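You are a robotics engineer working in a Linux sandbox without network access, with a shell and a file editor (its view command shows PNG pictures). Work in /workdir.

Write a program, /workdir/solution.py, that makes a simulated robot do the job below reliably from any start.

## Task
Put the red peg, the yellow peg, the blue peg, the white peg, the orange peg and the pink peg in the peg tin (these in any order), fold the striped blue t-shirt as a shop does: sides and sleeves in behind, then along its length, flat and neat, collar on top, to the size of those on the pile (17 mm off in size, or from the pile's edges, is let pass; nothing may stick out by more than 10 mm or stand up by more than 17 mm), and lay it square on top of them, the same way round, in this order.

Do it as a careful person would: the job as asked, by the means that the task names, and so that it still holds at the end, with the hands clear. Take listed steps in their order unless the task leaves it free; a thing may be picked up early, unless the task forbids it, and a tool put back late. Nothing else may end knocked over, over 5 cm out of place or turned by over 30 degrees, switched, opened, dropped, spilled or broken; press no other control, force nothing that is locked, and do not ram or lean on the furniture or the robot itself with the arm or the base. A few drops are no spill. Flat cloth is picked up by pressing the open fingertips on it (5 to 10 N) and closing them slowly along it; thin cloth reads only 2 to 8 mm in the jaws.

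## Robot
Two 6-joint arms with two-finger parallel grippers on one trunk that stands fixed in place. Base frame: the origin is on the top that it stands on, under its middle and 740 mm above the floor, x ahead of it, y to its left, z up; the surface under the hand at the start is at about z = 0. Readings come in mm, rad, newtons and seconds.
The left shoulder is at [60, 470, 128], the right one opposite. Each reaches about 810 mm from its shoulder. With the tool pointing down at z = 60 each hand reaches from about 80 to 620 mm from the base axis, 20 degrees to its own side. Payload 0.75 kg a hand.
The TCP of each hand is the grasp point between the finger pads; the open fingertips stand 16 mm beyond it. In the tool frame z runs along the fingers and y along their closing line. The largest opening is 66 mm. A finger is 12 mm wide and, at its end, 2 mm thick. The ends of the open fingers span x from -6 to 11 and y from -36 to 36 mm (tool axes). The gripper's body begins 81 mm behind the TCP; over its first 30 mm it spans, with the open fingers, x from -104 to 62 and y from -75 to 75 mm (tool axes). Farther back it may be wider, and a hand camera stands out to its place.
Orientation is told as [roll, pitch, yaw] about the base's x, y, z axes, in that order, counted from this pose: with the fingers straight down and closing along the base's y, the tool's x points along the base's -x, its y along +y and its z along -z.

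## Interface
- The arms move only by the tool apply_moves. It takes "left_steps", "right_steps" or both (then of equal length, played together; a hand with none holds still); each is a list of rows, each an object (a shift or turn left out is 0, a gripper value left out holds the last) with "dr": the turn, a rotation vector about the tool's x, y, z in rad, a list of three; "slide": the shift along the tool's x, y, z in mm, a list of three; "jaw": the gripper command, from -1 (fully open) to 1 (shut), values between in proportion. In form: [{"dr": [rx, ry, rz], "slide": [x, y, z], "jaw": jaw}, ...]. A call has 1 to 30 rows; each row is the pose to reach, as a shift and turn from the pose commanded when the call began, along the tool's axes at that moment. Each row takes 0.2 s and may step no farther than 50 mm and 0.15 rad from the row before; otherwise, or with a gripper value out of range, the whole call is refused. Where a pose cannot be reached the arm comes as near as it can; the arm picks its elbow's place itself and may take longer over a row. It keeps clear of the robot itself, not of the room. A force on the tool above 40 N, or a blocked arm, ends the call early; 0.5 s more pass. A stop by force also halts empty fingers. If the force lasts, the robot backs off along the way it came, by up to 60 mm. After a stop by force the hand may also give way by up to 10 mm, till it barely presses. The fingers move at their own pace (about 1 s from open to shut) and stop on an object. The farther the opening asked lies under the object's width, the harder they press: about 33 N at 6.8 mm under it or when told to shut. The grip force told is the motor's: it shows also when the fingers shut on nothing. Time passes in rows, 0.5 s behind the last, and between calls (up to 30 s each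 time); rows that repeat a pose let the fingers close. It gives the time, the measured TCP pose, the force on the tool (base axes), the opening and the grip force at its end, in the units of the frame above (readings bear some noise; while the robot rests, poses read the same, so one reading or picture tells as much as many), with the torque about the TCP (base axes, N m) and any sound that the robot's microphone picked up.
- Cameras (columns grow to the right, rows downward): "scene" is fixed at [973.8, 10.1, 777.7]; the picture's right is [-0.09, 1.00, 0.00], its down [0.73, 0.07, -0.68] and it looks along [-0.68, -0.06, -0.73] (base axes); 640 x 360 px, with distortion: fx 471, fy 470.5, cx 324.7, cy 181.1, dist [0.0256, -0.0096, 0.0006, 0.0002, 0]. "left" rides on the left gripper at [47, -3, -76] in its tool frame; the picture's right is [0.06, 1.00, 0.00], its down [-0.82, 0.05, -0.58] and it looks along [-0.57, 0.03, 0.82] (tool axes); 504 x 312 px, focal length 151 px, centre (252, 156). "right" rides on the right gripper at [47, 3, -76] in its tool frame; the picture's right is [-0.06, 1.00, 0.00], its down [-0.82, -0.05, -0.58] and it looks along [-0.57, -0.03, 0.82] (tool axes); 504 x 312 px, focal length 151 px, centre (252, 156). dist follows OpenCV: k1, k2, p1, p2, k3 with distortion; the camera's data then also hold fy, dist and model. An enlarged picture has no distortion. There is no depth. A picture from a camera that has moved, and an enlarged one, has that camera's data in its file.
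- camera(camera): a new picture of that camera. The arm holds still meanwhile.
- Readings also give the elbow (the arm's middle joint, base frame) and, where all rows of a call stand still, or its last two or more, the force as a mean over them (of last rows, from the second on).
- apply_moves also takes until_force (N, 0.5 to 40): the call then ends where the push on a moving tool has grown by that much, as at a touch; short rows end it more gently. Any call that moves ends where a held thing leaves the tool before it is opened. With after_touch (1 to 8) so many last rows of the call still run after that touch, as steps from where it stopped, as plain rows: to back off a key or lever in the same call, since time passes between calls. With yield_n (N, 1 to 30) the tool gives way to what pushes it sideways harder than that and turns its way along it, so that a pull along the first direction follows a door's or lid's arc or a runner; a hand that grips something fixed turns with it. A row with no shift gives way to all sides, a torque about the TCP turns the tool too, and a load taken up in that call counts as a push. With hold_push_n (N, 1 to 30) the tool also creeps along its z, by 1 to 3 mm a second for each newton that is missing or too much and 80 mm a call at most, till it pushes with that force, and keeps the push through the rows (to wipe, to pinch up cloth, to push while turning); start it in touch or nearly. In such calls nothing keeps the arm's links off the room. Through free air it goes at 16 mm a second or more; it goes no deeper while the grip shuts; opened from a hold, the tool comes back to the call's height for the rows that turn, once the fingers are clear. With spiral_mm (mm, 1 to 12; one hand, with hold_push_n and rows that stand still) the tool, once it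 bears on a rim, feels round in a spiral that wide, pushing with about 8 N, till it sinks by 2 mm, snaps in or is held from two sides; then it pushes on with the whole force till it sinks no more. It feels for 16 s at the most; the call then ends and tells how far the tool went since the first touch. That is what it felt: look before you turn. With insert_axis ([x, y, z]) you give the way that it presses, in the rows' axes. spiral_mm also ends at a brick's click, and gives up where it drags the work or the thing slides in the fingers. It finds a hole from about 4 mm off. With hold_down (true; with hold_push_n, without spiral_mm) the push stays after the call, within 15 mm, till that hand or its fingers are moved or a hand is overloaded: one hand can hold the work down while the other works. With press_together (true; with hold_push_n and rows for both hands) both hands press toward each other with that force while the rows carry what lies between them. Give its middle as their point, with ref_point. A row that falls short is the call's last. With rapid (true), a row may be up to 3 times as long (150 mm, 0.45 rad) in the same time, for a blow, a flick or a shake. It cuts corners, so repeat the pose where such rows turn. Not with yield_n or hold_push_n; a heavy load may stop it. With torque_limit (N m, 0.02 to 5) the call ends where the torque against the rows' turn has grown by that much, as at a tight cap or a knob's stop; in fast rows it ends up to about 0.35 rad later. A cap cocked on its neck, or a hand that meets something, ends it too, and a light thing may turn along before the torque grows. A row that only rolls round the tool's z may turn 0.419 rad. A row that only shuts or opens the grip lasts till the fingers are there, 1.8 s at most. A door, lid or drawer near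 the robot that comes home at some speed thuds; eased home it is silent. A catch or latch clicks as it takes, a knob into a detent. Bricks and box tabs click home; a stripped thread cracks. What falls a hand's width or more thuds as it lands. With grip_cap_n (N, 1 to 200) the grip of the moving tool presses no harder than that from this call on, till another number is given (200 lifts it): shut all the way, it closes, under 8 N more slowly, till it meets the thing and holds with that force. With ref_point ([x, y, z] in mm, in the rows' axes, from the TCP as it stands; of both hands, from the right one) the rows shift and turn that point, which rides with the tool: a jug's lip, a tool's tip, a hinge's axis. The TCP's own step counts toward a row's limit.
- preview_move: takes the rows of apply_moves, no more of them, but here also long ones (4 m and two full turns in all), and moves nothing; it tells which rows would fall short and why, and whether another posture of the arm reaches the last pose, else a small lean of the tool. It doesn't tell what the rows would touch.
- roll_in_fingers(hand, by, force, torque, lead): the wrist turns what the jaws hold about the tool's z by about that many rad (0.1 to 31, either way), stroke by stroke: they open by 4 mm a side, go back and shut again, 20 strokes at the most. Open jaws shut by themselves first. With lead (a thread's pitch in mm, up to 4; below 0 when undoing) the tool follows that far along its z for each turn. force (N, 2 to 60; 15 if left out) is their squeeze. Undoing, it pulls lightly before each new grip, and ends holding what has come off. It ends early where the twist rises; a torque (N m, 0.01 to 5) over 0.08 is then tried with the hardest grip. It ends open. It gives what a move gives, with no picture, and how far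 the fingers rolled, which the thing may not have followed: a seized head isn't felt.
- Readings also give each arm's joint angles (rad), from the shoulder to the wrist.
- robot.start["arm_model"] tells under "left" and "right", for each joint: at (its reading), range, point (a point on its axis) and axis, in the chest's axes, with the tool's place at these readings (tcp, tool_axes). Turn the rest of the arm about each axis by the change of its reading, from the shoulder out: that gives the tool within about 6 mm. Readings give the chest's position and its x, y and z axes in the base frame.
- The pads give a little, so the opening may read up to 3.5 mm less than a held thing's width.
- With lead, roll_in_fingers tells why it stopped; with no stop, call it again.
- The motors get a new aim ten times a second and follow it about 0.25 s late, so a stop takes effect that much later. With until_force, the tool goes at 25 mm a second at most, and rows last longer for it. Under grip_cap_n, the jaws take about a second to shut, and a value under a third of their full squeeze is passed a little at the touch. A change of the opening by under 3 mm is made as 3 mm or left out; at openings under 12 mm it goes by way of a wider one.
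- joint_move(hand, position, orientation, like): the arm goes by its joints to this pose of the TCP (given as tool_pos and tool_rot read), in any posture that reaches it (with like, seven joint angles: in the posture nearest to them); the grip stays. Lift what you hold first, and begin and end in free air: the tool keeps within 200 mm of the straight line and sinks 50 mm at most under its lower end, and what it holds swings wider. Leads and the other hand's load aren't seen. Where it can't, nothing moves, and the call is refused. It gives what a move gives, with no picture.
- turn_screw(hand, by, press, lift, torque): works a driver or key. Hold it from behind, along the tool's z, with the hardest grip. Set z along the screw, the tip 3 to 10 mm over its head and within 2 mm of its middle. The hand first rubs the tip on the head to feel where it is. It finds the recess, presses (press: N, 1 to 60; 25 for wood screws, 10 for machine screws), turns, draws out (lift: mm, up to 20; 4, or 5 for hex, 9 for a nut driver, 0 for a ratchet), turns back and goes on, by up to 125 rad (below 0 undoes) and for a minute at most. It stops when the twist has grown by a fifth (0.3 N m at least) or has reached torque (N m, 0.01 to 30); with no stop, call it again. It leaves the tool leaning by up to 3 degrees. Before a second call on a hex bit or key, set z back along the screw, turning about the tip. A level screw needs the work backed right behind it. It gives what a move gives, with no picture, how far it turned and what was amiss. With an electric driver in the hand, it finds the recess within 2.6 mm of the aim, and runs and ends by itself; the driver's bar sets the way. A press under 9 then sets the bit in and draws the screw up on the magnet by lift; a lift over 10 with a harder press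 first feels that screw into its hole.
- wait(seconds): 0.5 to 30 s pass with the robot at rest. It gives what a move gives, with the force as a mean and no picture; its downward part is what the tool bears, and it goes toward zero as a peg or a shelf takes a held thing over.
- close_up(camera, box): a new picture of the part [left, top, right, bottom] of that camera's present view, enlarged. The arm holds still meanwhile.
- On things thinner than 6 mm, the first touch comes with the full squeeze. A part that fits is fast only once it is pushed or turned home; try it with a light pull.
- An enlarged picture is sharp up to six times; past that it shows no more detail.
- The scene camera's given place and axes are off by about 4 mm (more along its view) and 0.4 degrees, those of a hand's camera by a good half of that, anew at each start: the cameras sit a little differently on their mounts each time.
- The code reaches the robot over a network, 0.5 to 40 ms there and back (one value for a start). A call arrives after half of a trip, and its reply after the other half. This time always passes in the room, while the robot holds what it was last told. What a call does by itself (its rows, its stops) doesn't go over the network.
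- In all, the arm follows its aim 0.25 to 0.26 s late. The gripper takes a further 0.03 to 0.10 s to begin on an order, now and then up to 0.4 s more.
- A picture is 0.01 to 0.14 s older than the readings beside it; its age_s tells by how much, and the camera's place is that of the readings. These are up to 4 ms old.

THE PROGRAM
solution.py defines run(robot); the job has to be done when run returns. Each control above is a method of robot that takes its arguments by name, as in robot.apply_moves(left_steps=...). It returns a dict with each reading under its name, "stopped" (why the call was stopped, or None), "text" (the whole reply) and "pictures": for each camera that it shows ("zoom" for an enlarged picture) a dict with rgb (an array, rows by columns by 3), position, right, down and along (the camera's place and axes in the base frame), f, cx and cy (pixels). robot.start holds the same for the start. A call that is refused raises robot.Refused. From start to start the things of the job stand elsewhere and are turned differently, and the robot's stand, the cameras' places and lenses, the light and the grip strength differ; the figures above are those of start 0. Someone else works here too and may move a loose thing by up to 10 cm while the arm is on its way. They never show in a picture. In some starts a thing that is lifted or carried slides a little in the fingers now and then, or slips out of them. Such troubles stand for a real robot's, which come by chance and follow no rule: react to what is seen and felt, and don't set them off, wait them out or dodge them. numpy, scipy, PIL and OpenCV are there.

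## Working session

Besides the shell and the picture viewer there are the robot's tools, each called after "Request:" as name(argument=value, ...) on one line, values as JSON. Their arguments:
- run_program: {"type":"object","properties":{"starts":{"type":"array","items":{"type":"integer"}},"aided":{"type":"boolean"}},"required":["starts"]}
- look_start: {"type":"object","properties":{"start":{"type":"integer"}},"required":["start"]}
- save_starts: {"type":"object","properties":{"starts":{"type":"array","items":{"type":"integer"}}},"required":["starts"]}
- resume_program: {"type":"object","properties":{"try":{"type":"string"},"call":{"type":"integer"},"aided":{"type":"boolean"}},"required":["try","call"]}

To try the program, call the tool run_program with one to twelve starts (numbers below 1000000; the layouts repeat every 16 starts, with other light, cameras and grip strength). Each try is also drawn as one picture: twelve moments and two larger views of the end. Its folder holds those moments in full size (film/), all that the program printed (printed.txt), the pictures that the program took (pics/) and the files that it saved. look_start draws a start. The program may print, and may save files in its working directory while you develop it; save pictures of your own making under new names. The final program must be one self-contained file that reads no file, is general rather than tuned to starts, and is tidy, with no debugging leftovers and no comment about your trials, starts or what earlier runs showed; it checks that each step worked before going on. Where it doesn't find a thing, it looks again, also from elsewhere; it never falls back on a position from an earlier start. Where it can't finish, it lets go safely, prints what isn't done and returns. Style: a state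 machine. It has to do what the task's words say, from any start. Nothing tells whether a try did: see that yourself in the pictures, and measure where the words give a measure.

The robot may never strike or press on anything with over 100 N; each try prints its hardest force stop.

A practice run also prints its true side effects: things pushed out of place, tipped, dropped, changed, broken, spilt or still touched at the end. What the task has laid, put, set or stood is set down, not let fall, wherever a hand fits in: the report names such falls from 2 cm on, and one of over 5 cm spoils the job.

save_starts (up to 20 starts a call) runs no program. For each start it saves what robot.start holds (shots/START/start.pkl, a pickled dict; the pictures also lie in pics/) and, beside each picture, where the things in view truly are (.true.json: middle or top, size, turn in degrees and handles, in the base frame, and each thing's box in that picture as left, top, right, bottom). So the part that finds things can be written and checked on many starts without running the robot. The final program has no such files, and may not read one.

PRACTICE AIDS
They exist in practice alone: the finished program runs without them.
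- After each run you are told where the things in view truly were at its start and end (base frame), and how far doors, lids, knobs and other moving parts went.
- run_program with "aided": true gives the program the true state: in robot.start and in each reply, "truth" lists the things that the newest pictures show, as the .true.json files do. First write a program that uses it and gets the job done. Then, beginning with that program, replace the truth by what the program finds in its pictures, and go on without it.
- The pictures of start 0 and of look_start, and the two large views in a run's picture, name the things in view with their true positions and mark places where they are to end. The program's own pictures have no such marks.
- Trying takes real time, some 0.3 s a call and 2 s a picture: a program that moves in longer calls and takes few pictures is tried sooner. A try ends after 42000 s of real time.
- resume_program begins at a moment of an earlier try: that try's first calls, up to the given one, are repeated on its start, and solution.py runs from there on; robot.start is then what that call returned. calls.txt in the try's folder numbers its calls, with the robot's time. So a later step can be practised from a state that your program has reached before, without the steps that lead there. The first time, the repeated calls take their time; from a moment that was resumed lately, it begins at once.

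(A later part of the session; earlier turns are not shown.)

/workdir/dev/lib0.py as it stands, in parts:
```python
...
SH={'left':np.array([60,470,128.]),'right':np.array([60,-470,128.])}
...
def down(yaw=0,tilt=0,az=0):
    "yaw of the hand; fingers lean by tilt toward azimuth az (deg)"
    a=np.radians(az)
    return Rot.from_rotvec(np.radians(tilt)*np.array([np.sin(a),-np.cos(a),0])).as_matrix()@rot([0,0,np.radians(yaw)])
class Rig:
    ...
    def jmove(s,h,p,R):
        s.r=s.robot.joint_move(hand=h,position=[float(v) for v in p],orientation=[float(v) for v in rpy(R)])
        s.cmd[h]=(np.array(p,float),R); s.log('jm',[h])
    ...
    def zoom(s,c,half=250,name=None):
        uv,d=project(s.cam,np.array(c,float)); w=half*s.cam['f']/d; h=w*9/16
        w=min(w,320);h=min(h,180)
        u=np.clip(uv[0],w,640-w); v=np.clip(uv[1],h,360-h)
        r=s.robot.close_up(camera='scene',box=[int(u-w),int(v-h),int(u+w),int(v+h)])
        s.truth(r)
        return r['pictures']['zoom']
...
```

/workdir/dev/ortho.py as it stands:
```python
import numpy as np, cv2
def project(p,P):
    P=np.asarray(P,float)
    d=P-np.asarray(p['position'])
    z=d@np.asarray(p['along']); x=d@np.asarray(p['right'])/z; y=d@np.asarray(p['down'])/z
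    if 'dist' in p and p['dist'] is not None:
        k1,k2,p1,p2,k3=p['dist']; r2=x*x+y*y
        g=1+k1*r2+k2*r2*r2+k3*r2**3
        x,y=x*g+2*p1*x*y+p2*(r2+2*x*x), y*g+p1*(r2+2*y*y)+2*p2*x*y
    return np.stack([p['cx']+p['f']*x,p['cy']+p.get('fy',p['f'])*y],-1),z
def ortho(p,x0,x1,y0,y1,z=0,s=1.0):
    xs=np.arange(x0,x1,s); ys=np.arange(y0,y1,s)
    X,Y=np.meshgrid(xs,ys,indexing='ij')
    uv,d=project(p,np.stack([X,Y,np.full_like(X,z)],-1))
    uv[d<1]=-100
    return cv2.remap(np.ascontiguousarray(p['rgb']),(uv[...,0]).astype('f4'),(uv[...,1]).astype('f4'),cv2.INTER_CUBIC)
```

View /workdir/dev/m.png

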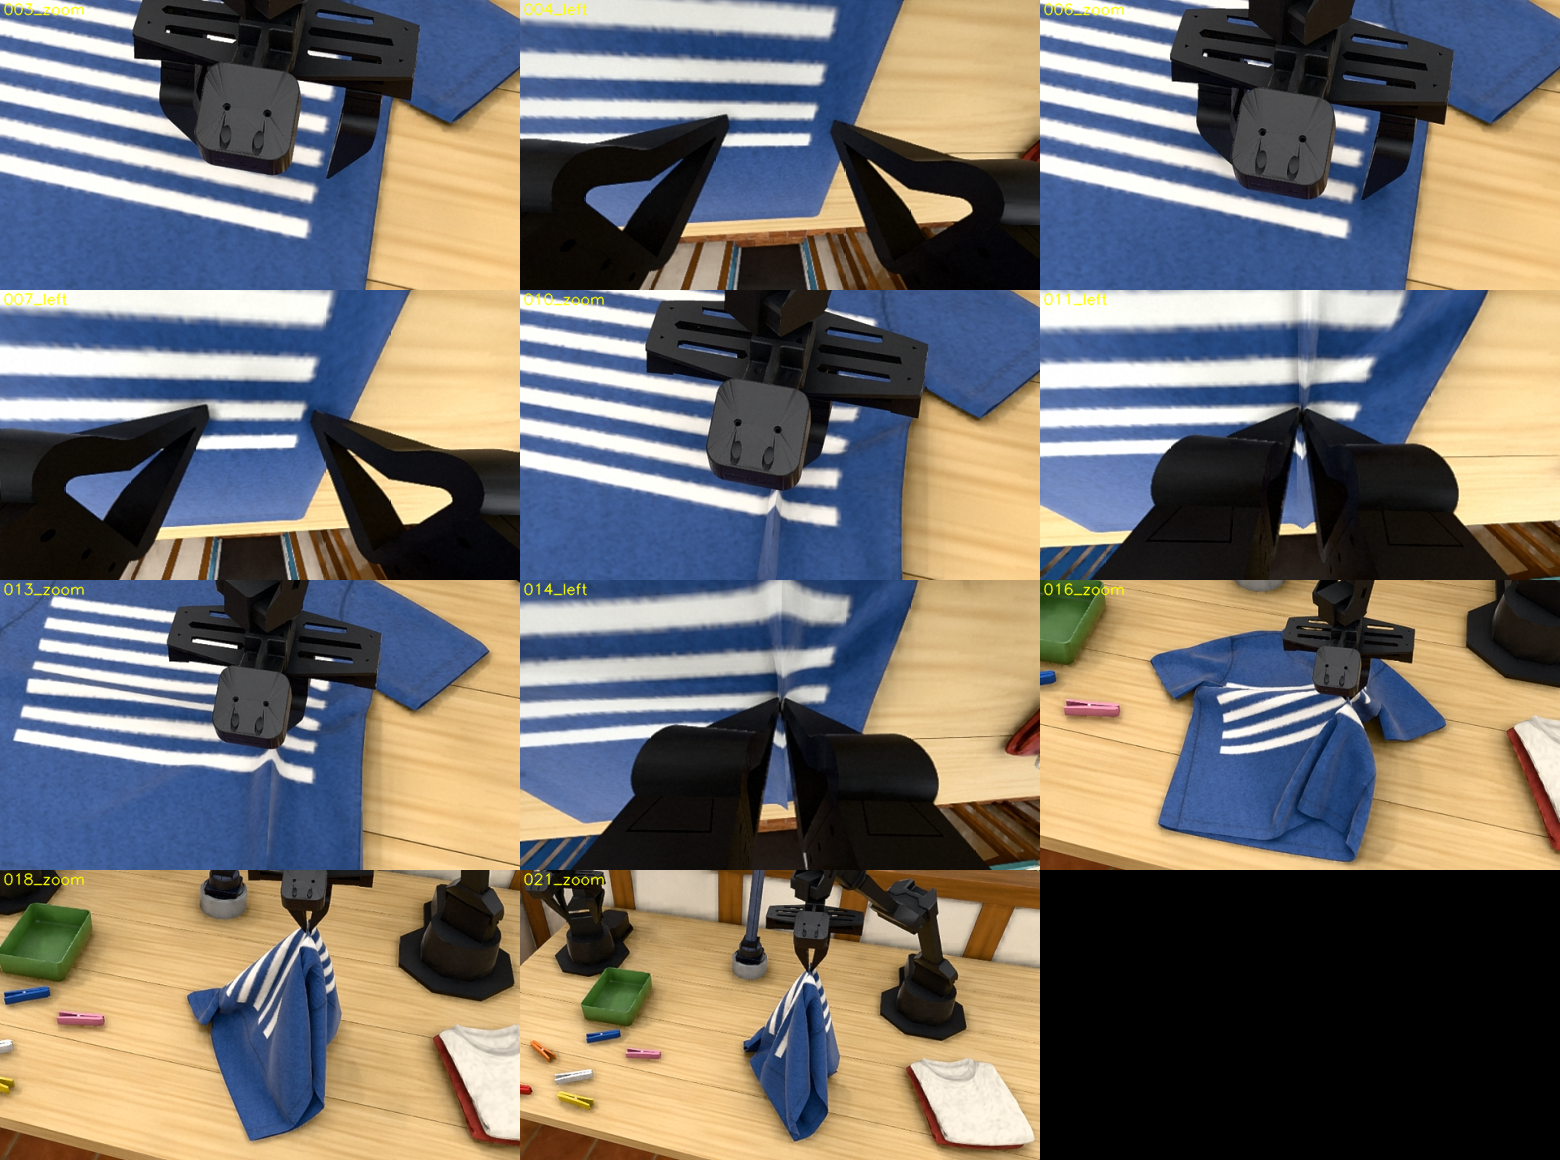

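```bash
cd /workdir; cat > solution.py <<'E'
import sys; sys.path.insert(0,'/workdir/dev')
from lib0 import *
def run(robot):
    g=Rig(robot)
    data={'start':robot.start,'views':[],'tiles':[]}
    sh=[t for t in robot.start['truth'] if 'striped' in t['name']][0]
    cx,cy,_=sh['centre']
    g.jmove('left',[250,600,260],down(0)); g.jmove('right',[250,-560,260],down(0))
    data['scene']=g.pic('scene')
    for x in (-120,120):
        for y in (-420,-130,130):
            data['tiles'].append(g.zoom([cx+x,cy+y,0],230))
    rng=np.random.default_rng(int(cx+cy))
    for h in ('left','right'):
        k=0
        while k<16:
            z=rng.uniform(70,240); yaw=rng.uniform(-110,110)
            aim=np.array([cx+rng.uniform(-80,100),cy+rng.uniform(-130,130),0])
            d=aim-SH[h]; az=np.degrees(np.arctan2(d[1],d[0]))
            R=down(yaw,rng.choice([0,0,20,40]),az+rng.uniform(-50,50))
            look=R@np.array([-0.25,0,1]); p=aim-look*z/-look[2]
            w=p-200*R[:,2]
            if not 250<np.linalg.norm(w-SH[h])<585 or np.hypot(*w[:2])<220: continue
            try: g.jmove(h,p,R)
            except robot.Refused as e:
                print('refused',e); continue
            k+=1
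            pic=robot.camera(camera=h)['pictures'][h]
            data['views'].append((h,p,R,{a:b for a,b in g.r.items() if a!='truth'},pic))
        g.jmove(h,[250,600 if h=='left' else -560,260],down(0))
    pickle.dump(data,open('data.pkl','wb'))
E
```

```text
(no output)
```

Request:
run_program(starts=[12,7,15,28], aided=true)

```text
start 12: the program ran to its end; ended at 69 s after 75 calls; force stops 0; side effects: none; picture: runs/006_start12/film.png
truly, at the start (base frame, mm): peg middle [578.0, -381.0, 8.0], turned 97.0 degrees; tin top [244.0, -294.0, 4.0], turned 93.0 degrees; peg middle [569.0, -241.0, 8.0], turned -92.0 degrees; peg middle [377.0, -272.0, 8.0], turned 120.0 degrees; peg middle [512.0, -274.0, 8.0], turned 120.0 degrees; peg middle [462.0, -386.0, 8.0], turned -113.0 degrees; peg middle [406.0, -155.0, 8.0], turned 101.0 degrees; striped blue t-shirt middle [334.0, 100.0, 2.0], its own corners (two of the hem, then the upper outer ends) [[565.0, -67.0, 2.0], [566.0, 266.0, 2.0], [219.0, 352.0, 3.0], [219.0, -152.0, 3.0]], the middle of its top edge [131.0, 100.0, 2.0], 100% lying open; folded cream t-shirt middle [354.0, 540.0, 31.0], turned 106.0 degrees; peg tin middle [244.0, -294.0, 25.0], turned 93.0 degrees; folded red t-shirt middle [345.0, 529.0, 10.0], turned 104.0 degrees
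truly, at the end (base frame, mm): peg middle [578.0, -381.0, 8.0], turned 97.0 degrees; tin top [244.0, -294.0, 4.0], turned 93.0 degrees; peg middle [569.0, -241.0, 8.0], turned -92.0 degrees; peg middle [377.0, -272.0, 8.0], turned 120.0 degrees; peg middle [512.0, -274.0, 8.0], turned 120.0 degrees; peg middle [462.0, -386.0, 8.0], turned -113.0 degrees; peg middle [406.0, -155.0, 8.0], turned 101.0 degrees; striped blue t-shirt middle [334.0, 100.0, 2.0], its own corners (two of the hem, then the upper outer ends) [[565.0, -67.0, 2.0], [566.0, 266.0, 2.0], [219.0, 352.0, 3.0], [219.0, -152.0, 3.0]], the middle of its top edge [131.0, 100.0, 2.0], 100% lying open; folded cream t-shirt middle [354.0, 540.0, 31.0], turned 106.0 degrees; folded red t-shirt middle [345.0, 529.0, 10.0], turned 104.0 degrees; peg tin middle [244.0, -294.0, 25.0], turned 93.0 degrees
7] er=[1.6 0.8 0. ] F=[-4.6, 12.0, -5.4] w=66.0 g=0.1 
jm t=28.6 rt=87 l p=[248.5 224.4  89.8] e=[-1.3  0.6 -6.5] er=[ 1.   0.8 -0.3] F=[4.6, -7.0, -0.6] w=66.0 g=0.1 
jm t=31.3 rt=95 l p=[308.1 157.6 226. ] e=[-0.6  3.7 -8.5] er=[ 1.4  1.  -0.1] F=[-3.0, 7.4, -3.4] w=66.0 g=0.1 
jm t=33.8 rt=103 l p=[394.7 179.7  98.5] e=[-5.2  2.1 -8.3] er=[ 0.8  1.  -0.1] F=[-8.1, 7.6, -0.7] w=66.0 g=0.1 
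jm t=36.1 rt=110 l p=[251.9 600.6 256.7] e=[ 1.9  0.6 -3.3] er=[-0.4  0.8  0. ] F=[5.0, 2.6, 3.8] w=66.0 g=0.1 
jm t=38.4 rt=116 r p=[317.5 -12.4 111.8] e=[ -2.   -5.2 -10.5] er=[-1.5  0.7  0.4] F=[-8.2, -11.2, -0.6] w=66.0 g=0.0 
jm t=40.8 rt=123 r p=[252.9  32.4  76.6] e=[  1.4  -3.5 -17.7] er=[-2.   1.1 -0.3] F=[5.9, 12.0, -1.8] w=66.0 g=0.0 
jm t=42.6 rt=129 r p=[231.7  94.1 150.7] e=[  1.5  -3.9 -12.9] er=[-1.5  0.3 -0. ] F=[-5.6, -17.1, -4.6] w=66.0 g=0.1 
jm t=44.3 rt=134 r p=[ 465.8 -100.   212.8] e=[  3.9   0.3 -20.5] er=[-1.6  1.2  0.3] F=[14.2, 8.0, 1.1] w=66.0 g=0.1 
jm t=46.8 rt=140 r p=[354.6  20.  128.1] e=[  2.   -1.7 -20.3] er=[-1.7  1.4 -0.2] F=[9.2, 10.9, -0.6] w=66.0 g=0.1 
jm t=48.4 rt=146 r p=[ 337.  -156.7  133.8] e=[-2.5  1.8 -9.4] er=[-0.8  1.3  0.1] F=[6.0, 6.7, 0.2] w=66.0 g=0.0 
jm t=50.0 rt=150 r p=[ 340.2 -189.3  176. ] e=[-4.7 -1.5 -7.9] er=[-1.1  1.   0. ] F=[-8.4, -2.8, -2.1] w=66.0 g=0.0 
jm t=53.8 rt=159 r p=[288.9  10.5 203.4] e=[  0.6  -4.7 -12.6] er=[-1.5  0.8  0.4] F=[-3.5, -9.1, -2.5] w=66.0 g=0.0 
jm t=55.8 rt=165 r p=[304.9 -10.8 149.4] e=[  0.9  -3.4 -10. ] er=[-1.3  0.7 -1.1] F=[-8.1, -15.9, -5.7] w=66.0 g=0.1 
jm t=57.7 rt=170 r p=[287.8 -45.5 220.5] e=[  2.3   2.  -15.9] er=[-1.8  0.8 -0.8] F=[9.8, 15.9, 5.3] w=66.0 g=0.1 
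jm t=59.6 rt=175 r p=[248.9 -50.8  83.8] e=[  1.6  -3.  -13.6] er=[-1.9  0.9 -0.2] F=[5.2, 9.1, -1.1] w=66.0 g=0.1 
jm t=60.9 rt=179 r p=[275.8 -46.3 112.9] e=[-3.6 -4.4 -9.9] er=[-1.3  0.3  0.4] F=[-6.2, -9.7, -1.0] w=66.0 g=0.1 
jm t=62.1 rt=182 r p=[244.4 -23.  148.7] e=[ -0.5  -3.3 -19.2] er=[-2.2  1.5 -0.4] F=[1.3, 5.1, -2.6] w=66.0 g=0.1 
jm t=63.6 rt=186 r p=[395.  -34.6 194.6] e=[ -0.2  -2.6 -11.6] er=[-1.4  0.7  0.3] F=[-12.4, -12.7, -5.4] w=66.0 g=0.0 
jm t=65.3 rt=191 r p=[315.2 -64.3 193.2] e=[  2.9  -1.1 -13.8] er=[-1.4  0.6  0.1] F=[8.9, 7.7, 1.9] w=66.0 g=0.1 
jm t=66.7 rt=196 r p=[271.6 125.7 100.4] e=[ -3.6  -5.3 -14.3] er=[-1.9  1.1 -0.3] F=[-5.8, -12.7, 0.2] w=66.0 g=0.1 
jm t=69.3 rt=203 r p=[ 252.4 -560.1  257. ] e=[ 2.4 -0.1 -3. ] er=[ 0.5  0.4 -0. ] F=[6.8, -1.3, 3.3] w=66.0 g=0.1

start 7: the program ran to its end; ended at 78 s after 75 calls; force stops 0; side effects: none; picture: runs/006_start7/film.png
truly, at the start (base frame, mm): peg middle [627.0, -329.0, 8.0], turned 77.0 degrees; tin top [334.0, -294.0, 4.0], turned 100.0 degrees; peg middle [604.0, -167.0, 8.0], turned -83.0 degrees; peg middle [576.0, -376.0, 8.0], turned 84.0 degrees; peg middle [456.0, -167.0, 8.0], turned 93.0 degrees; peg middle [525.0, -332.0, 8.0], turned 97.0 degrees; peg middle [512.0, -174.0, 8.0], turned 109.0 degrees; striped blue t-shirt middle [384.0, 100.0, 2.0], its own corners (two of the hem, then the upper outer ends) [[615.0, -67.0, 2.0], [616.0, 266.0, 2.0], [269.0, 352.0, 3.0], [269.0, -152.0, 3.0]], the middle of its top edge [181.0, 100.0, 2.0], 100% lying open; peg tin middle [334.0, -294.0, 25.0], turned 100.0 degrees
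truly, at the end (base frame, mm): peg middle [627.0, -329.0, 8.0], turned 77.0 degrees; tin top [334.0, -294.0, 4.0], turned 100.0 degrees; peg middle [604.0, -167.0, 8.0], turned -83.0 degrees; peg middle [576.0, -376.0, 8.0], turned 84.0 degrees; peg middle [456.0, -167.0, 8.0], turned 93.0 degrees; peg middle [525.0, -332.0, 8.0], turned 97.0 degrees; peg middle [512.0, -174.0, 8.0], turned 109.0 degrees; striped blue t-shirt middle [384.0, 100.0, 2.0], its own corners (two of the hem, then the upper outer ends) [[615.0, -67.0, 2.0], [616.0, 266.0, 2.0], [269.0, 352.0, 3.0], [269.0, -152.0, 3.0]], the middle of its top edge [181.0, 100.0, 2.0], 100% lying open; folded cream t-shirt middle [480.0, 472.0, 31.0], turned 97.0 degrees; folded red t-shirt middle [469.0, 463.0, 10.0], turned 95.0 degrees; peg tin middle [334.0, -294.0, 25.0], turned 100.0 degrees
.6] F=[1.3, -1.1, 3.5] w=66.0 g=0.1 
jm t=38.7 rt=114 l p=[295.4  29.2 156.1] e=[ -1.8   2.8 -10.1] er=[ 0.9  0.8 -0.2] F=[-7.2, 13.3, -4.0] w=66.0 g=0.0 
jm t=41.0 rt=121 l p=[475.8 115.5 107.6] e=[ -2.7   1.4 -11.1] er=[ 1.   1.2 -0.6] F=[-14.8, 12.2, -3.9] w=66.0 g=0.0 
jm t=42.9 rt=126 l p=[404.9 196.1 215. ] e=[  1.4  -3.2 -13.2] er=[1.1 1.5 0.2] F=[11.2, -8.3, 3.4] w=66.0 g=0.1 
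jm t=45.0 rt=132 l p=[252.1 599.9 256.9] e=[ 2.1 -0.1 -3.1] er=[-0.3  0.7 -0.1] F=[6.4, 2.5, 3.9] w=66.0 g=0.1 
jm t=47.6 rt=139 r p=[269.8 -22.1 173.3] e=[ -1.1  -5.1 -10.8] er=[-1.6  0.9 -0.4] F=[-4.5, -11.9, -3.2] w=66.0 g=0.1 
jm t=49.1 rt=143 r p=[333.7 -45.3 152.1] e=[ -2.1  -2.1 -10.2] er=[-1.3  0.7  0.7] F=[-9.7, -14.3, -5.9] w=66.0 g=0.0 
jm t=51.6 rt=150 r p=[305.6 -30.4 138.2] e=[  1.6  -1.2 -15.2] er=[-2.   0.9  0.5] F=[6.6, 8.6, -0.5] w=66.0 g=0.1 
jm t=54.8 rt=157 r p=[ 338.7 -239.2  222.4] e=[ 0.3  1.8 -7.2] er=[-0.9  1.2  0.1] F=[7.3, 5.6, 2.7] w=66.0 g=0.1 
jm t=57.0 rt=164 r p=[311.2  40.2 151.6] e=[ -0.6  -3.5 -12.3] er=[-1.5  0.8  0.4] F=[-6.2, -11.8, -3.3] w=66.0 g=0.1 
jm t=58.2 rt=168 r p=[283.3  87.7  71. ] e=[ -3.4  -4.8 -13.5] er=[-1.6  1.2 -0.6] F=[-7.0, -18.9, -2.5] w=66.0 g=0.2 
jm t=59.8 rt=172 r p=[323.7  40.  118.5] e=[ -2.5   1.2 -22.1] er=[-1.8  0.9 -0. ] F=[7.0, 19.1, 0.6] w=66.0 g=0.0 
jm t=62.0 rt=178 r p=[301.5  13.8  88. ] e=[ -3.3  -2.6 -10.2] er=[-1.6  0.6  0.9] F=[-9.5, -17.0, -3.2] w=66.0 g=0.1 
jm t=63.2 rt=181 r p=[338.  -12.3 152.1] e=[ -0.9   1.4 -17.8] er=[-1.8  1.4 -0.1] F=[7.0, 13.4, 2.5] w=66.0 g=0.2 
jm t=64.6 rt=185 r p=[271.1  85.5 124.9] e=[ -2.3  -3.1 -13.6] er=[-1.5  1.  -0.3] F=[-6.8, -20.3, -4.6] w=66.0 g=0.0 
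jm t=66.4 rt=191 r p=[ 388.3 -123.3  188.2] e=[  0.5   0.6 -13.6] er=[-1.7  1.6  0.1] F=[9.6, 7.3, 1.4] w=66.0 g=0.1 
jm t=68.0 rt=196 r p=[404.9 -66.5  96.7] e=[ -3.4  -5.7 -11.5] er=[-1.3  1.6 -0.5] F=[-8.4, -10.2, -0.6] w=66.0 g=0.2 
jm t=70.1 rt=201 r p=[344.  -35.9  79.6] e=[ -2.7  -0.7 -15.9] er=[-1.8  0.9  0.5] F=[8.8, 8.3, -2.1] w=66.0 g=0.0 
jm t=72.1 rt=207 r p=[311.3  -9.2 220.1] e=[  1.2  -3.2 -11.4] er=[-1.4  0.8  0.1] F=[-5.8, -13.2, -5.7] w=66.0 g=0.0 
jm t=73.6 rt=212 r p=[226.2 -23.3 218.8] e=[  2.1   0.2 -12.8] er=[-1.6  0.8 -0.4] F=[3.7, 10.6, 2.9] w=66.0 g=0.1 
jm t=75.0 rt=216 r p=[331.5  82.2 126.5] e=[ -4.8  -4.5 -14.9] er=[-1.8  0.9  0.6] F=[-6.4, -12.8, -1.3] w=66.0 g=0.1 
jm t=77.8 rt=224 r p=[ 251.5 -560.7  257.6] e=[ 1.5 -0.7 -2.4] er=[ 0.2  0.5 -0.3] F=[6.1, -0.5, 4.2] w=66.0 g=0.0

start 15: the program ran to its end; ended at 78 s after 75 calls; force stops 0; side effects: none; picture: runs/006_start15/film.png
truly, at the start (base frame, mm): peg middle [569.0, -291.0, 8.0], turned 51.0 degrees; tin top [174.0, -209.0, 4.0], turned 83.0 degrees; peg middle [570.0, -152.0, 8.0], turned -90.0 degrees; peg middle [395.0, -225.0, 8.0], turned 74.0 degrees; peg middle [516.0, -72.0, 8.0], turned 88.0 degrees; peg middle [406.0, -329.0, 8.0], turned -52.0 degrees; peg middle [465.0, -195.0, 8.0], turned 98.0 degrees; striped blue t-shirt middle [334.0, 150.0, 2.0], its own corners (two of the hem, then the upper outer ends) [[565.0, -17.0, 2.0], [566.0, 316.0, 2.0], [219.0, 402.0, 3.0], [219.0, -102.0, 3.0]], the middle of its top edge [131.0, 150.0, 2.0], 100% lying open; peg tin middle [174.0, -209.0, 25.0], turned 83.0 degrees
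truly, at the end (base frame, mm): peg middle [569.0, -291.0, 8.0], turned 51.0 degrees; tin top [174.0, -209.0, 4.0], turned 83.0 degrees; peg middle [570.0, -152.0, 8.0], turned -90.0 degrees; peg middle [395.0, -225.0, 8.0], turned 74.0 degrees; peg middle [516.0, -72.0, 8.0], turned 88.0 degrees; peg middle [406.0, -329.0, 8.0], turned -52.0 degrees; peg middle [465.0, -195.0, 8.0], turned 98.0 degrees; striped blue t-shirt middle [334.0, 150.0, 2.0], its own corners (two of the hem, then the upper outer ends) [[565.0, -17.0, 2.0], [566.0, 316.0, 2.0], [219.0, 402.0, 3.0], [219.0, -102.0, 3.0]], the middle of its top edge [131.0, 150.0, 2.0], 100% lying open; folded cream t-shirt middle [307.0, 586.0, 31.0], turned 79.0 degrees; folded red t-shirt middle [298.0, 588.0, 10.0], turned 76.0 degrees; peg tin middle [174.0, -209.0, 25.0], turned 83.0 degrees
] e=[-2.8  5.5 -6.7] er=[ 0.8  0.9 -0. ] F=[-5.4, 7.7, 0.0] w=66.0 g=0.1 
jm t=36.8 rt=111 l p=[306.  281.3 175.7] e=[-0.  -1.5 -7.1] er=[0.9 1.1 0.2] F=[5.6, -5.9, 0.4] w=66.0 g=0.1 
jm t=38.6 rt=116 l p=[388.7 287.1  71.8] e=[-1.2 -0.1 -2.7] er=[ 0.4  0.2 -0.5] F=[1.1, -0.4, 3.9] w=66.0 g=0.1 
jm t=41.6 rt=124 l p=[366.2  89.8 114.1] e=[-2.1  4.2 -9.3] er=[ 0.9  1.  -0. ] F=[-7.9, 9.9, -1.7] w=66.0 g=0.1 
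jm t=44.4 rt=133 l p=[252.5 600.2 256.5] e=[ 2.5  0.2 -3.5] er=[-0.3  0.5  0.1] F=[6.2, 2.5, 5.2] w=66.0 g=0.1 
jm t=46.9 rt=140 r p=[284.1   3.4 151.8] e=[ -1.7  -3.4 -10.5] er=[-1.5  0.7  0.3] F=[-7.7, -17.2, -4.1] w=66.0 g=0.1 
jm t=49.4 rt=146 r p=[267.3  15.5 136.7] e=[  0.9  -1.1 -16.7] er=[-2.   0.6  0.1] F=[6.0, 11.4, -0.4] w=66.0 g=0.2 
jm t=52.5 rt=154 r p=[ 312.6 -193.2  222. ] e=[ 0.1  1.3 -7.6] er=[-0.8  1.   0. ] F=[6.7, 6.7, 2.7] w=66.0 g=0.0 
jm t=54.6 rt=160 r p=[276.8  80.4 128.3] e=[ -1.   -3.1 -12.3] er=[-1.5  0.9  0.2] F=[-6.5, -20.3, -3.4] w=66.0 g=0.1 
jm t=56.8 rt=166 r p=[293.1  33.5 149. ] e=[ -2.2   1.2 -20.9] er=[-2.3  0.7  0.7] F=[5.7, 13.9, 2.0] w=66.0 g=0.0 
jm t=58.7 rt=171 r p=[356.5 -70.1 186.1] e=[ -0.6   1.7 -15.7] er=[-1.7  1.4  0. ] F=[9.7, 9.7, 2.0] w=66.0 g=0.1 
jm t=60.3 rt=176 r p=[359.6 -19.4  96.3] e=[ -2.5  -5.6 -11.9] er=[-1.5  1.3 -0.7] F=[-7.5, -11.6, -0.8] w=66.0 g=0.0 
jm t=62.4 rt=182 r p=[301.8  13.7  76.8] e=[ -3.8  -1.2 -18.7] er=[-2.   0.6  0.8] F=[7.7, 11.0, -2.9] w=66.0 g=0.1 
jm t=64.3 rt=187 r p=[270.1  37.1 219.8] e=[  1.3  -2.6 -11.7] er=[-1.3  0.6  0. ] F=[-5.9, -16.5, -6.6] w=66.0 g=0.0 
jm t=65.8 rt=191 r p=[297.3 130.1 133.9] e=[ 1.4 -1.7 -7.5] er=[-0.7  0.6 -0.6] F=[1.4, 2.3, 3.8] w=66.0 g=0.0 
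jm t=67.7 rt=197 r p=[306.1 122.9 106.9] e=[-2.7 -0.2 -7.6] er=[-0.9  0.6  0.2] F=[0.6, 1.2, 4.2] w=66.0 g=0.1 
jm t=69.1 rt=201 r p=[233.2  21.6 171.3] e=[  2.9   1.1 -17.4] er=[-1.6  0.9  0.2] F=[6.9, 14.4, 1.6] w=66.0 g=0.1 
jm t=70.7 rt=205 r p=[263.5 -47.6 158.9] e=[ -2.    1.1 -13.3] er=[-1.6  0.5  0.9] F=[4.8, 9.4, 0.2] w=66.0 g=0.2 
jm t=72.0 rt=209 r p=[328.6 -17.9  95.8] e=[ -4.3  -4.4 -10.8] er=[-1.5  0.6  0.1] F=[-7.6, -7.6, 0.5] w=66.0 g=0.0 
jm t=73.5 rt=214 r p=[298.2  -6.7  78.4] e=[  0.3  -2.9 -16.8] er=[-1.5  1.4 -0.8] F=[5.5, 11.0, -1.7] w=66.0 g=0.0 
jm t=75.4 rt=220 r p=[289.4 107.3  62.9] e=[  0.1  -5.9 -13.5] er=[-1.6  0.9 -0.7] F=[-7.7, -19.6, -1.7] w=66.0 g=0.1 
jm t=78.0 rt=227 r p=[ 252.1 -560.1  257.2] e=[ 2.1 -0.1 -2.8] er=[0.3 0.4 0.5] F=[5.6, -2.4, 3.4] w=66.0 g=0.1

start 28: the program ran to its end; ended at 68 s after 75 calls; force stops 0; side effects: none; picture: runs/006_start28/film.png
truly, at the start (base frame, mm): peg middle [578.0, -381.0, 8.0], turned 97.0 degrees; tin top [244.0, -294.0, 4.0], turned 93.0 degrees; peg middle [569.0, -241.0, 8.0], turned -92.0 degrees; peg middle [377.0, -272.0, 8.0], turned 120.0 degrees; peg middle [512.0, -274.0, 8.0], turned 120.0 degrees; peg middle [462.0, -386.0, 8.0], turned -113.0 degrees; peg middle [406.0, -155.0, 8.0], turned 101.0 degrees; striped blue t-shirt middle [334.0, 100.0, 2.0], its own corners (two of the hem, then the upper outer ends) [[565.0, -67.0, 2.0], [566.0, 266.0, 2.0], [219.0, 352.0, 3.0], [219.0, -152.0, 3.0]], the middle of its top edge [131.0, 100.0, 2.0], 100% lying open; folded cream t-shirt middle [354.0, 540.0, 31.0], turned 106.0 degrees; folded red t-shirt middle [345.0, 529.0, 10.0], turned 104.0 degrees; peg tin middle [244.0, -294.0, 25.0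], turned 93.0 degrees
truly, at the end (base frame, mm): peg middle [578.0, -381.0, 8.0], turned 97.0 degrees; tin top [244.0, -294.0, 4.0], turned 93.0 degrees; peg middle [569.0, -241.0, 8.0], turned -92.0 degrees; peg middle [377.0, -272.0, 8.0], turned 120.0 degrees; peg middle [512.0, -274.0, 8.0], turned 120.0 degrees; peg middle [462.0, -386.0, 8.0], turned -113.0 degrees; peg middle [406.0, -155.0, 8.0], turned 101.0 degrees; striped blue t-shirt middle [334.0, 100.0, 2.0], its own corners (two of the hem, then the upper outer ends) [[565.0, -67.0, 2.0], [566.0, 266.0, 2.0], [219.0, 352.0, 3.0], [219.0, -152.0, 3.0]], the middle of its top edge [131.0, 100.0, 2.0], 100% lying open; folded cream t-shirt middle [354.0, 540.0, 31.0], turned 106.0 degrees; folded red t-shirt middle [345.0, 529.0, 10.0], turned 104.0 degrees; peg tin middle [244.0, -294.0, 25.0], turned 93.0 degrees
11. ] er=[ 1.4  0.7 -0.2] F=[-3.0, 11.8, -4.1] w=66.0 g=0.0 
jm t=27.8 rt=86 l p=[247.9 223.3  89.5] e=[-1.9 -0.5 -6.8] er=[ 0.9  0.6 -0.1] F=[4.8, -7.3, -1.1] w=66.0 g=0.2 
jm t=30.4 rt=94 l p=[308.4 157.5 224.7] e=[-0.3  3.6 -9.8] er=[ 1.2  0.7 -0.1] F=[-2.4, 7.1, -4.6] w=66.0 g=0.0 
jm t=32.9 rt=100 l p=[394.3 179.   98.2] e=[-5.6  1.4 -8.6] er=[1.1 0.9 0.1] F=[-9.1, 7.1, -1.4] w=66.0 g=0.1 
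jm t=35.1 rt=107 l p=[252.  601.  256.6] e=[ 2.   1.  -3.4] er=[-0.5  0.7 -0.3] F=[6.7, 2.5, 5.1] w=66.0 g=0.0 
jm t=37.4 rt=113 r p=[317.5 -12.7 111.9] e=[ -2.   -5.5 -10.4] er=[-1.4  0.6  0.4] F=[-7.1, -11.1, -1.7] w=66.0 g=0.1 
jm t=39.7 rt=120 r p=[252.4  33.3  76.7] e=[  0.9  -2.6 -17.6] er=[-2.1  1.3 -0.6] F=[6.1, 10.9, -2.5] w=66.0 g=0.1 
jm t=41.6 rt=126 r p=[232.3  94.1 150.3] e=[  2.1  -3.9 -13.3] er=[-1.4  0.5  0.2] F=[-6.0, -17.8, -4.5] w=66.0 g=0.1 
jm t=43.2 rt=131 r p=[ 465.6 -100.6  212.6] e=[  3.7  -0.3 -20.7] er=[-1.6  1.3  0.4] F=[14.8, 8.2, 2.6] w=66.0 g=0.0 
jm t=45.7 rt=137 r p=[354.6  19.8 127.9] e=[  2.   -1.9 -20.5] er=[-1.6  1.6 -0.5] F=[9.7, 11.4, 0.0] w=66.0 g=0.1 
jm t=47.2 rt=142 r p=[ 337.5 -156.6  133.9] e=[-2.   1.9 -9.3] er=[-1.   1.6  0.1] F=[6.2, 7.2, 0.0] w=66.0 g=0.3 
jm t=48.8 rt=147 r p=[ 340.6 -189.6  175.4] e=[-4.3 -1.8 -8.5] er=[-1.   0.8 -0.1] F=[-9.0, -3.0, -1.6] w=66.0 g=0.1 
jm t=52.5 rt=156 r p=[289.1  10.  204.2] e=[  0.8  -5.2 -11.8] er=[-1.6  0.4  0.3] F=[-4.3, -9.9, -2.3] w=66.0 g=0.0 
jm t=54.5 rt=161 r p=[304.9 -10.8 149.5] e=[ 0.9 -3.4 -9.9] er=[-1.4  0.9 -0.6] F=[-8.2, -15.9, -4.6] w=66.0 g=0.0 
jm t=56.4 rt=166 r p=[288.2 -45.6 220.5] e=[  2.7   1.9 -15.9] er=[-1.8  0.8 -0.5] F=[8.5, 15.7, 4.8] w=66.0 g=0.0 
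jm t=58.2 rt=171 r p=[248.2 -50.7  83.8] e=[  0.9  -2.9 -13.6] er=[-2.2  0.8 -0.1] F=[5.1, 10.2, -1.2] w=66.0 g=0.1 
jm t=59.4 rt=175 r p=[277.2 -46.5 113. ] e=[-2.2 -4.6 -9.8] er=[-1.1  0.3  0.8] F=[-6.0, -9.6, -1.5] w=66.0 g=0.1 
jm t=60.6 rt=178 r p=[243.8 -24.  146.4] e=[ -1.1  -4.3 -21.5] er=[-2.7  1.3 -0.7] F=[0.3, 0.4, -4.4] w=66.0 g=0.0 
jm t=62.1 rt=182 r p=[394.  -34.1 194.6] e=[ -1.2  -2.1 -11.6] er=[-1.4  0.8  0.5] F=[-11.4, -13.0, -6.8] w=66.0 g=0.0 
jm t=63.8 rt=186 r p=[315.3 -63.8 193.4] e=[  3.   -0.6 -13.6] er=[-1.5  0.6  0.5] F=[9.0, 7.5, 1.3] w=66.0 g=0.1 
jm t=65.2 rt=191 r p=[271.6 125.7 100. ] e=[ -3.6  -5.3 -14.7] er=[-1.6  0.9  0. ] F=[-6.1, -12.8, 0.3] w=66.0 g=0.0 
jm t=67.7 rt=197 r p=[ 251.7 -559.7  257.4] e=[ 1.7  0.3 -2.6] er=[ 0.3  0.6 -0.1] F=[5.0, -1.3, 4.0] w=66.0 g=0.1
```

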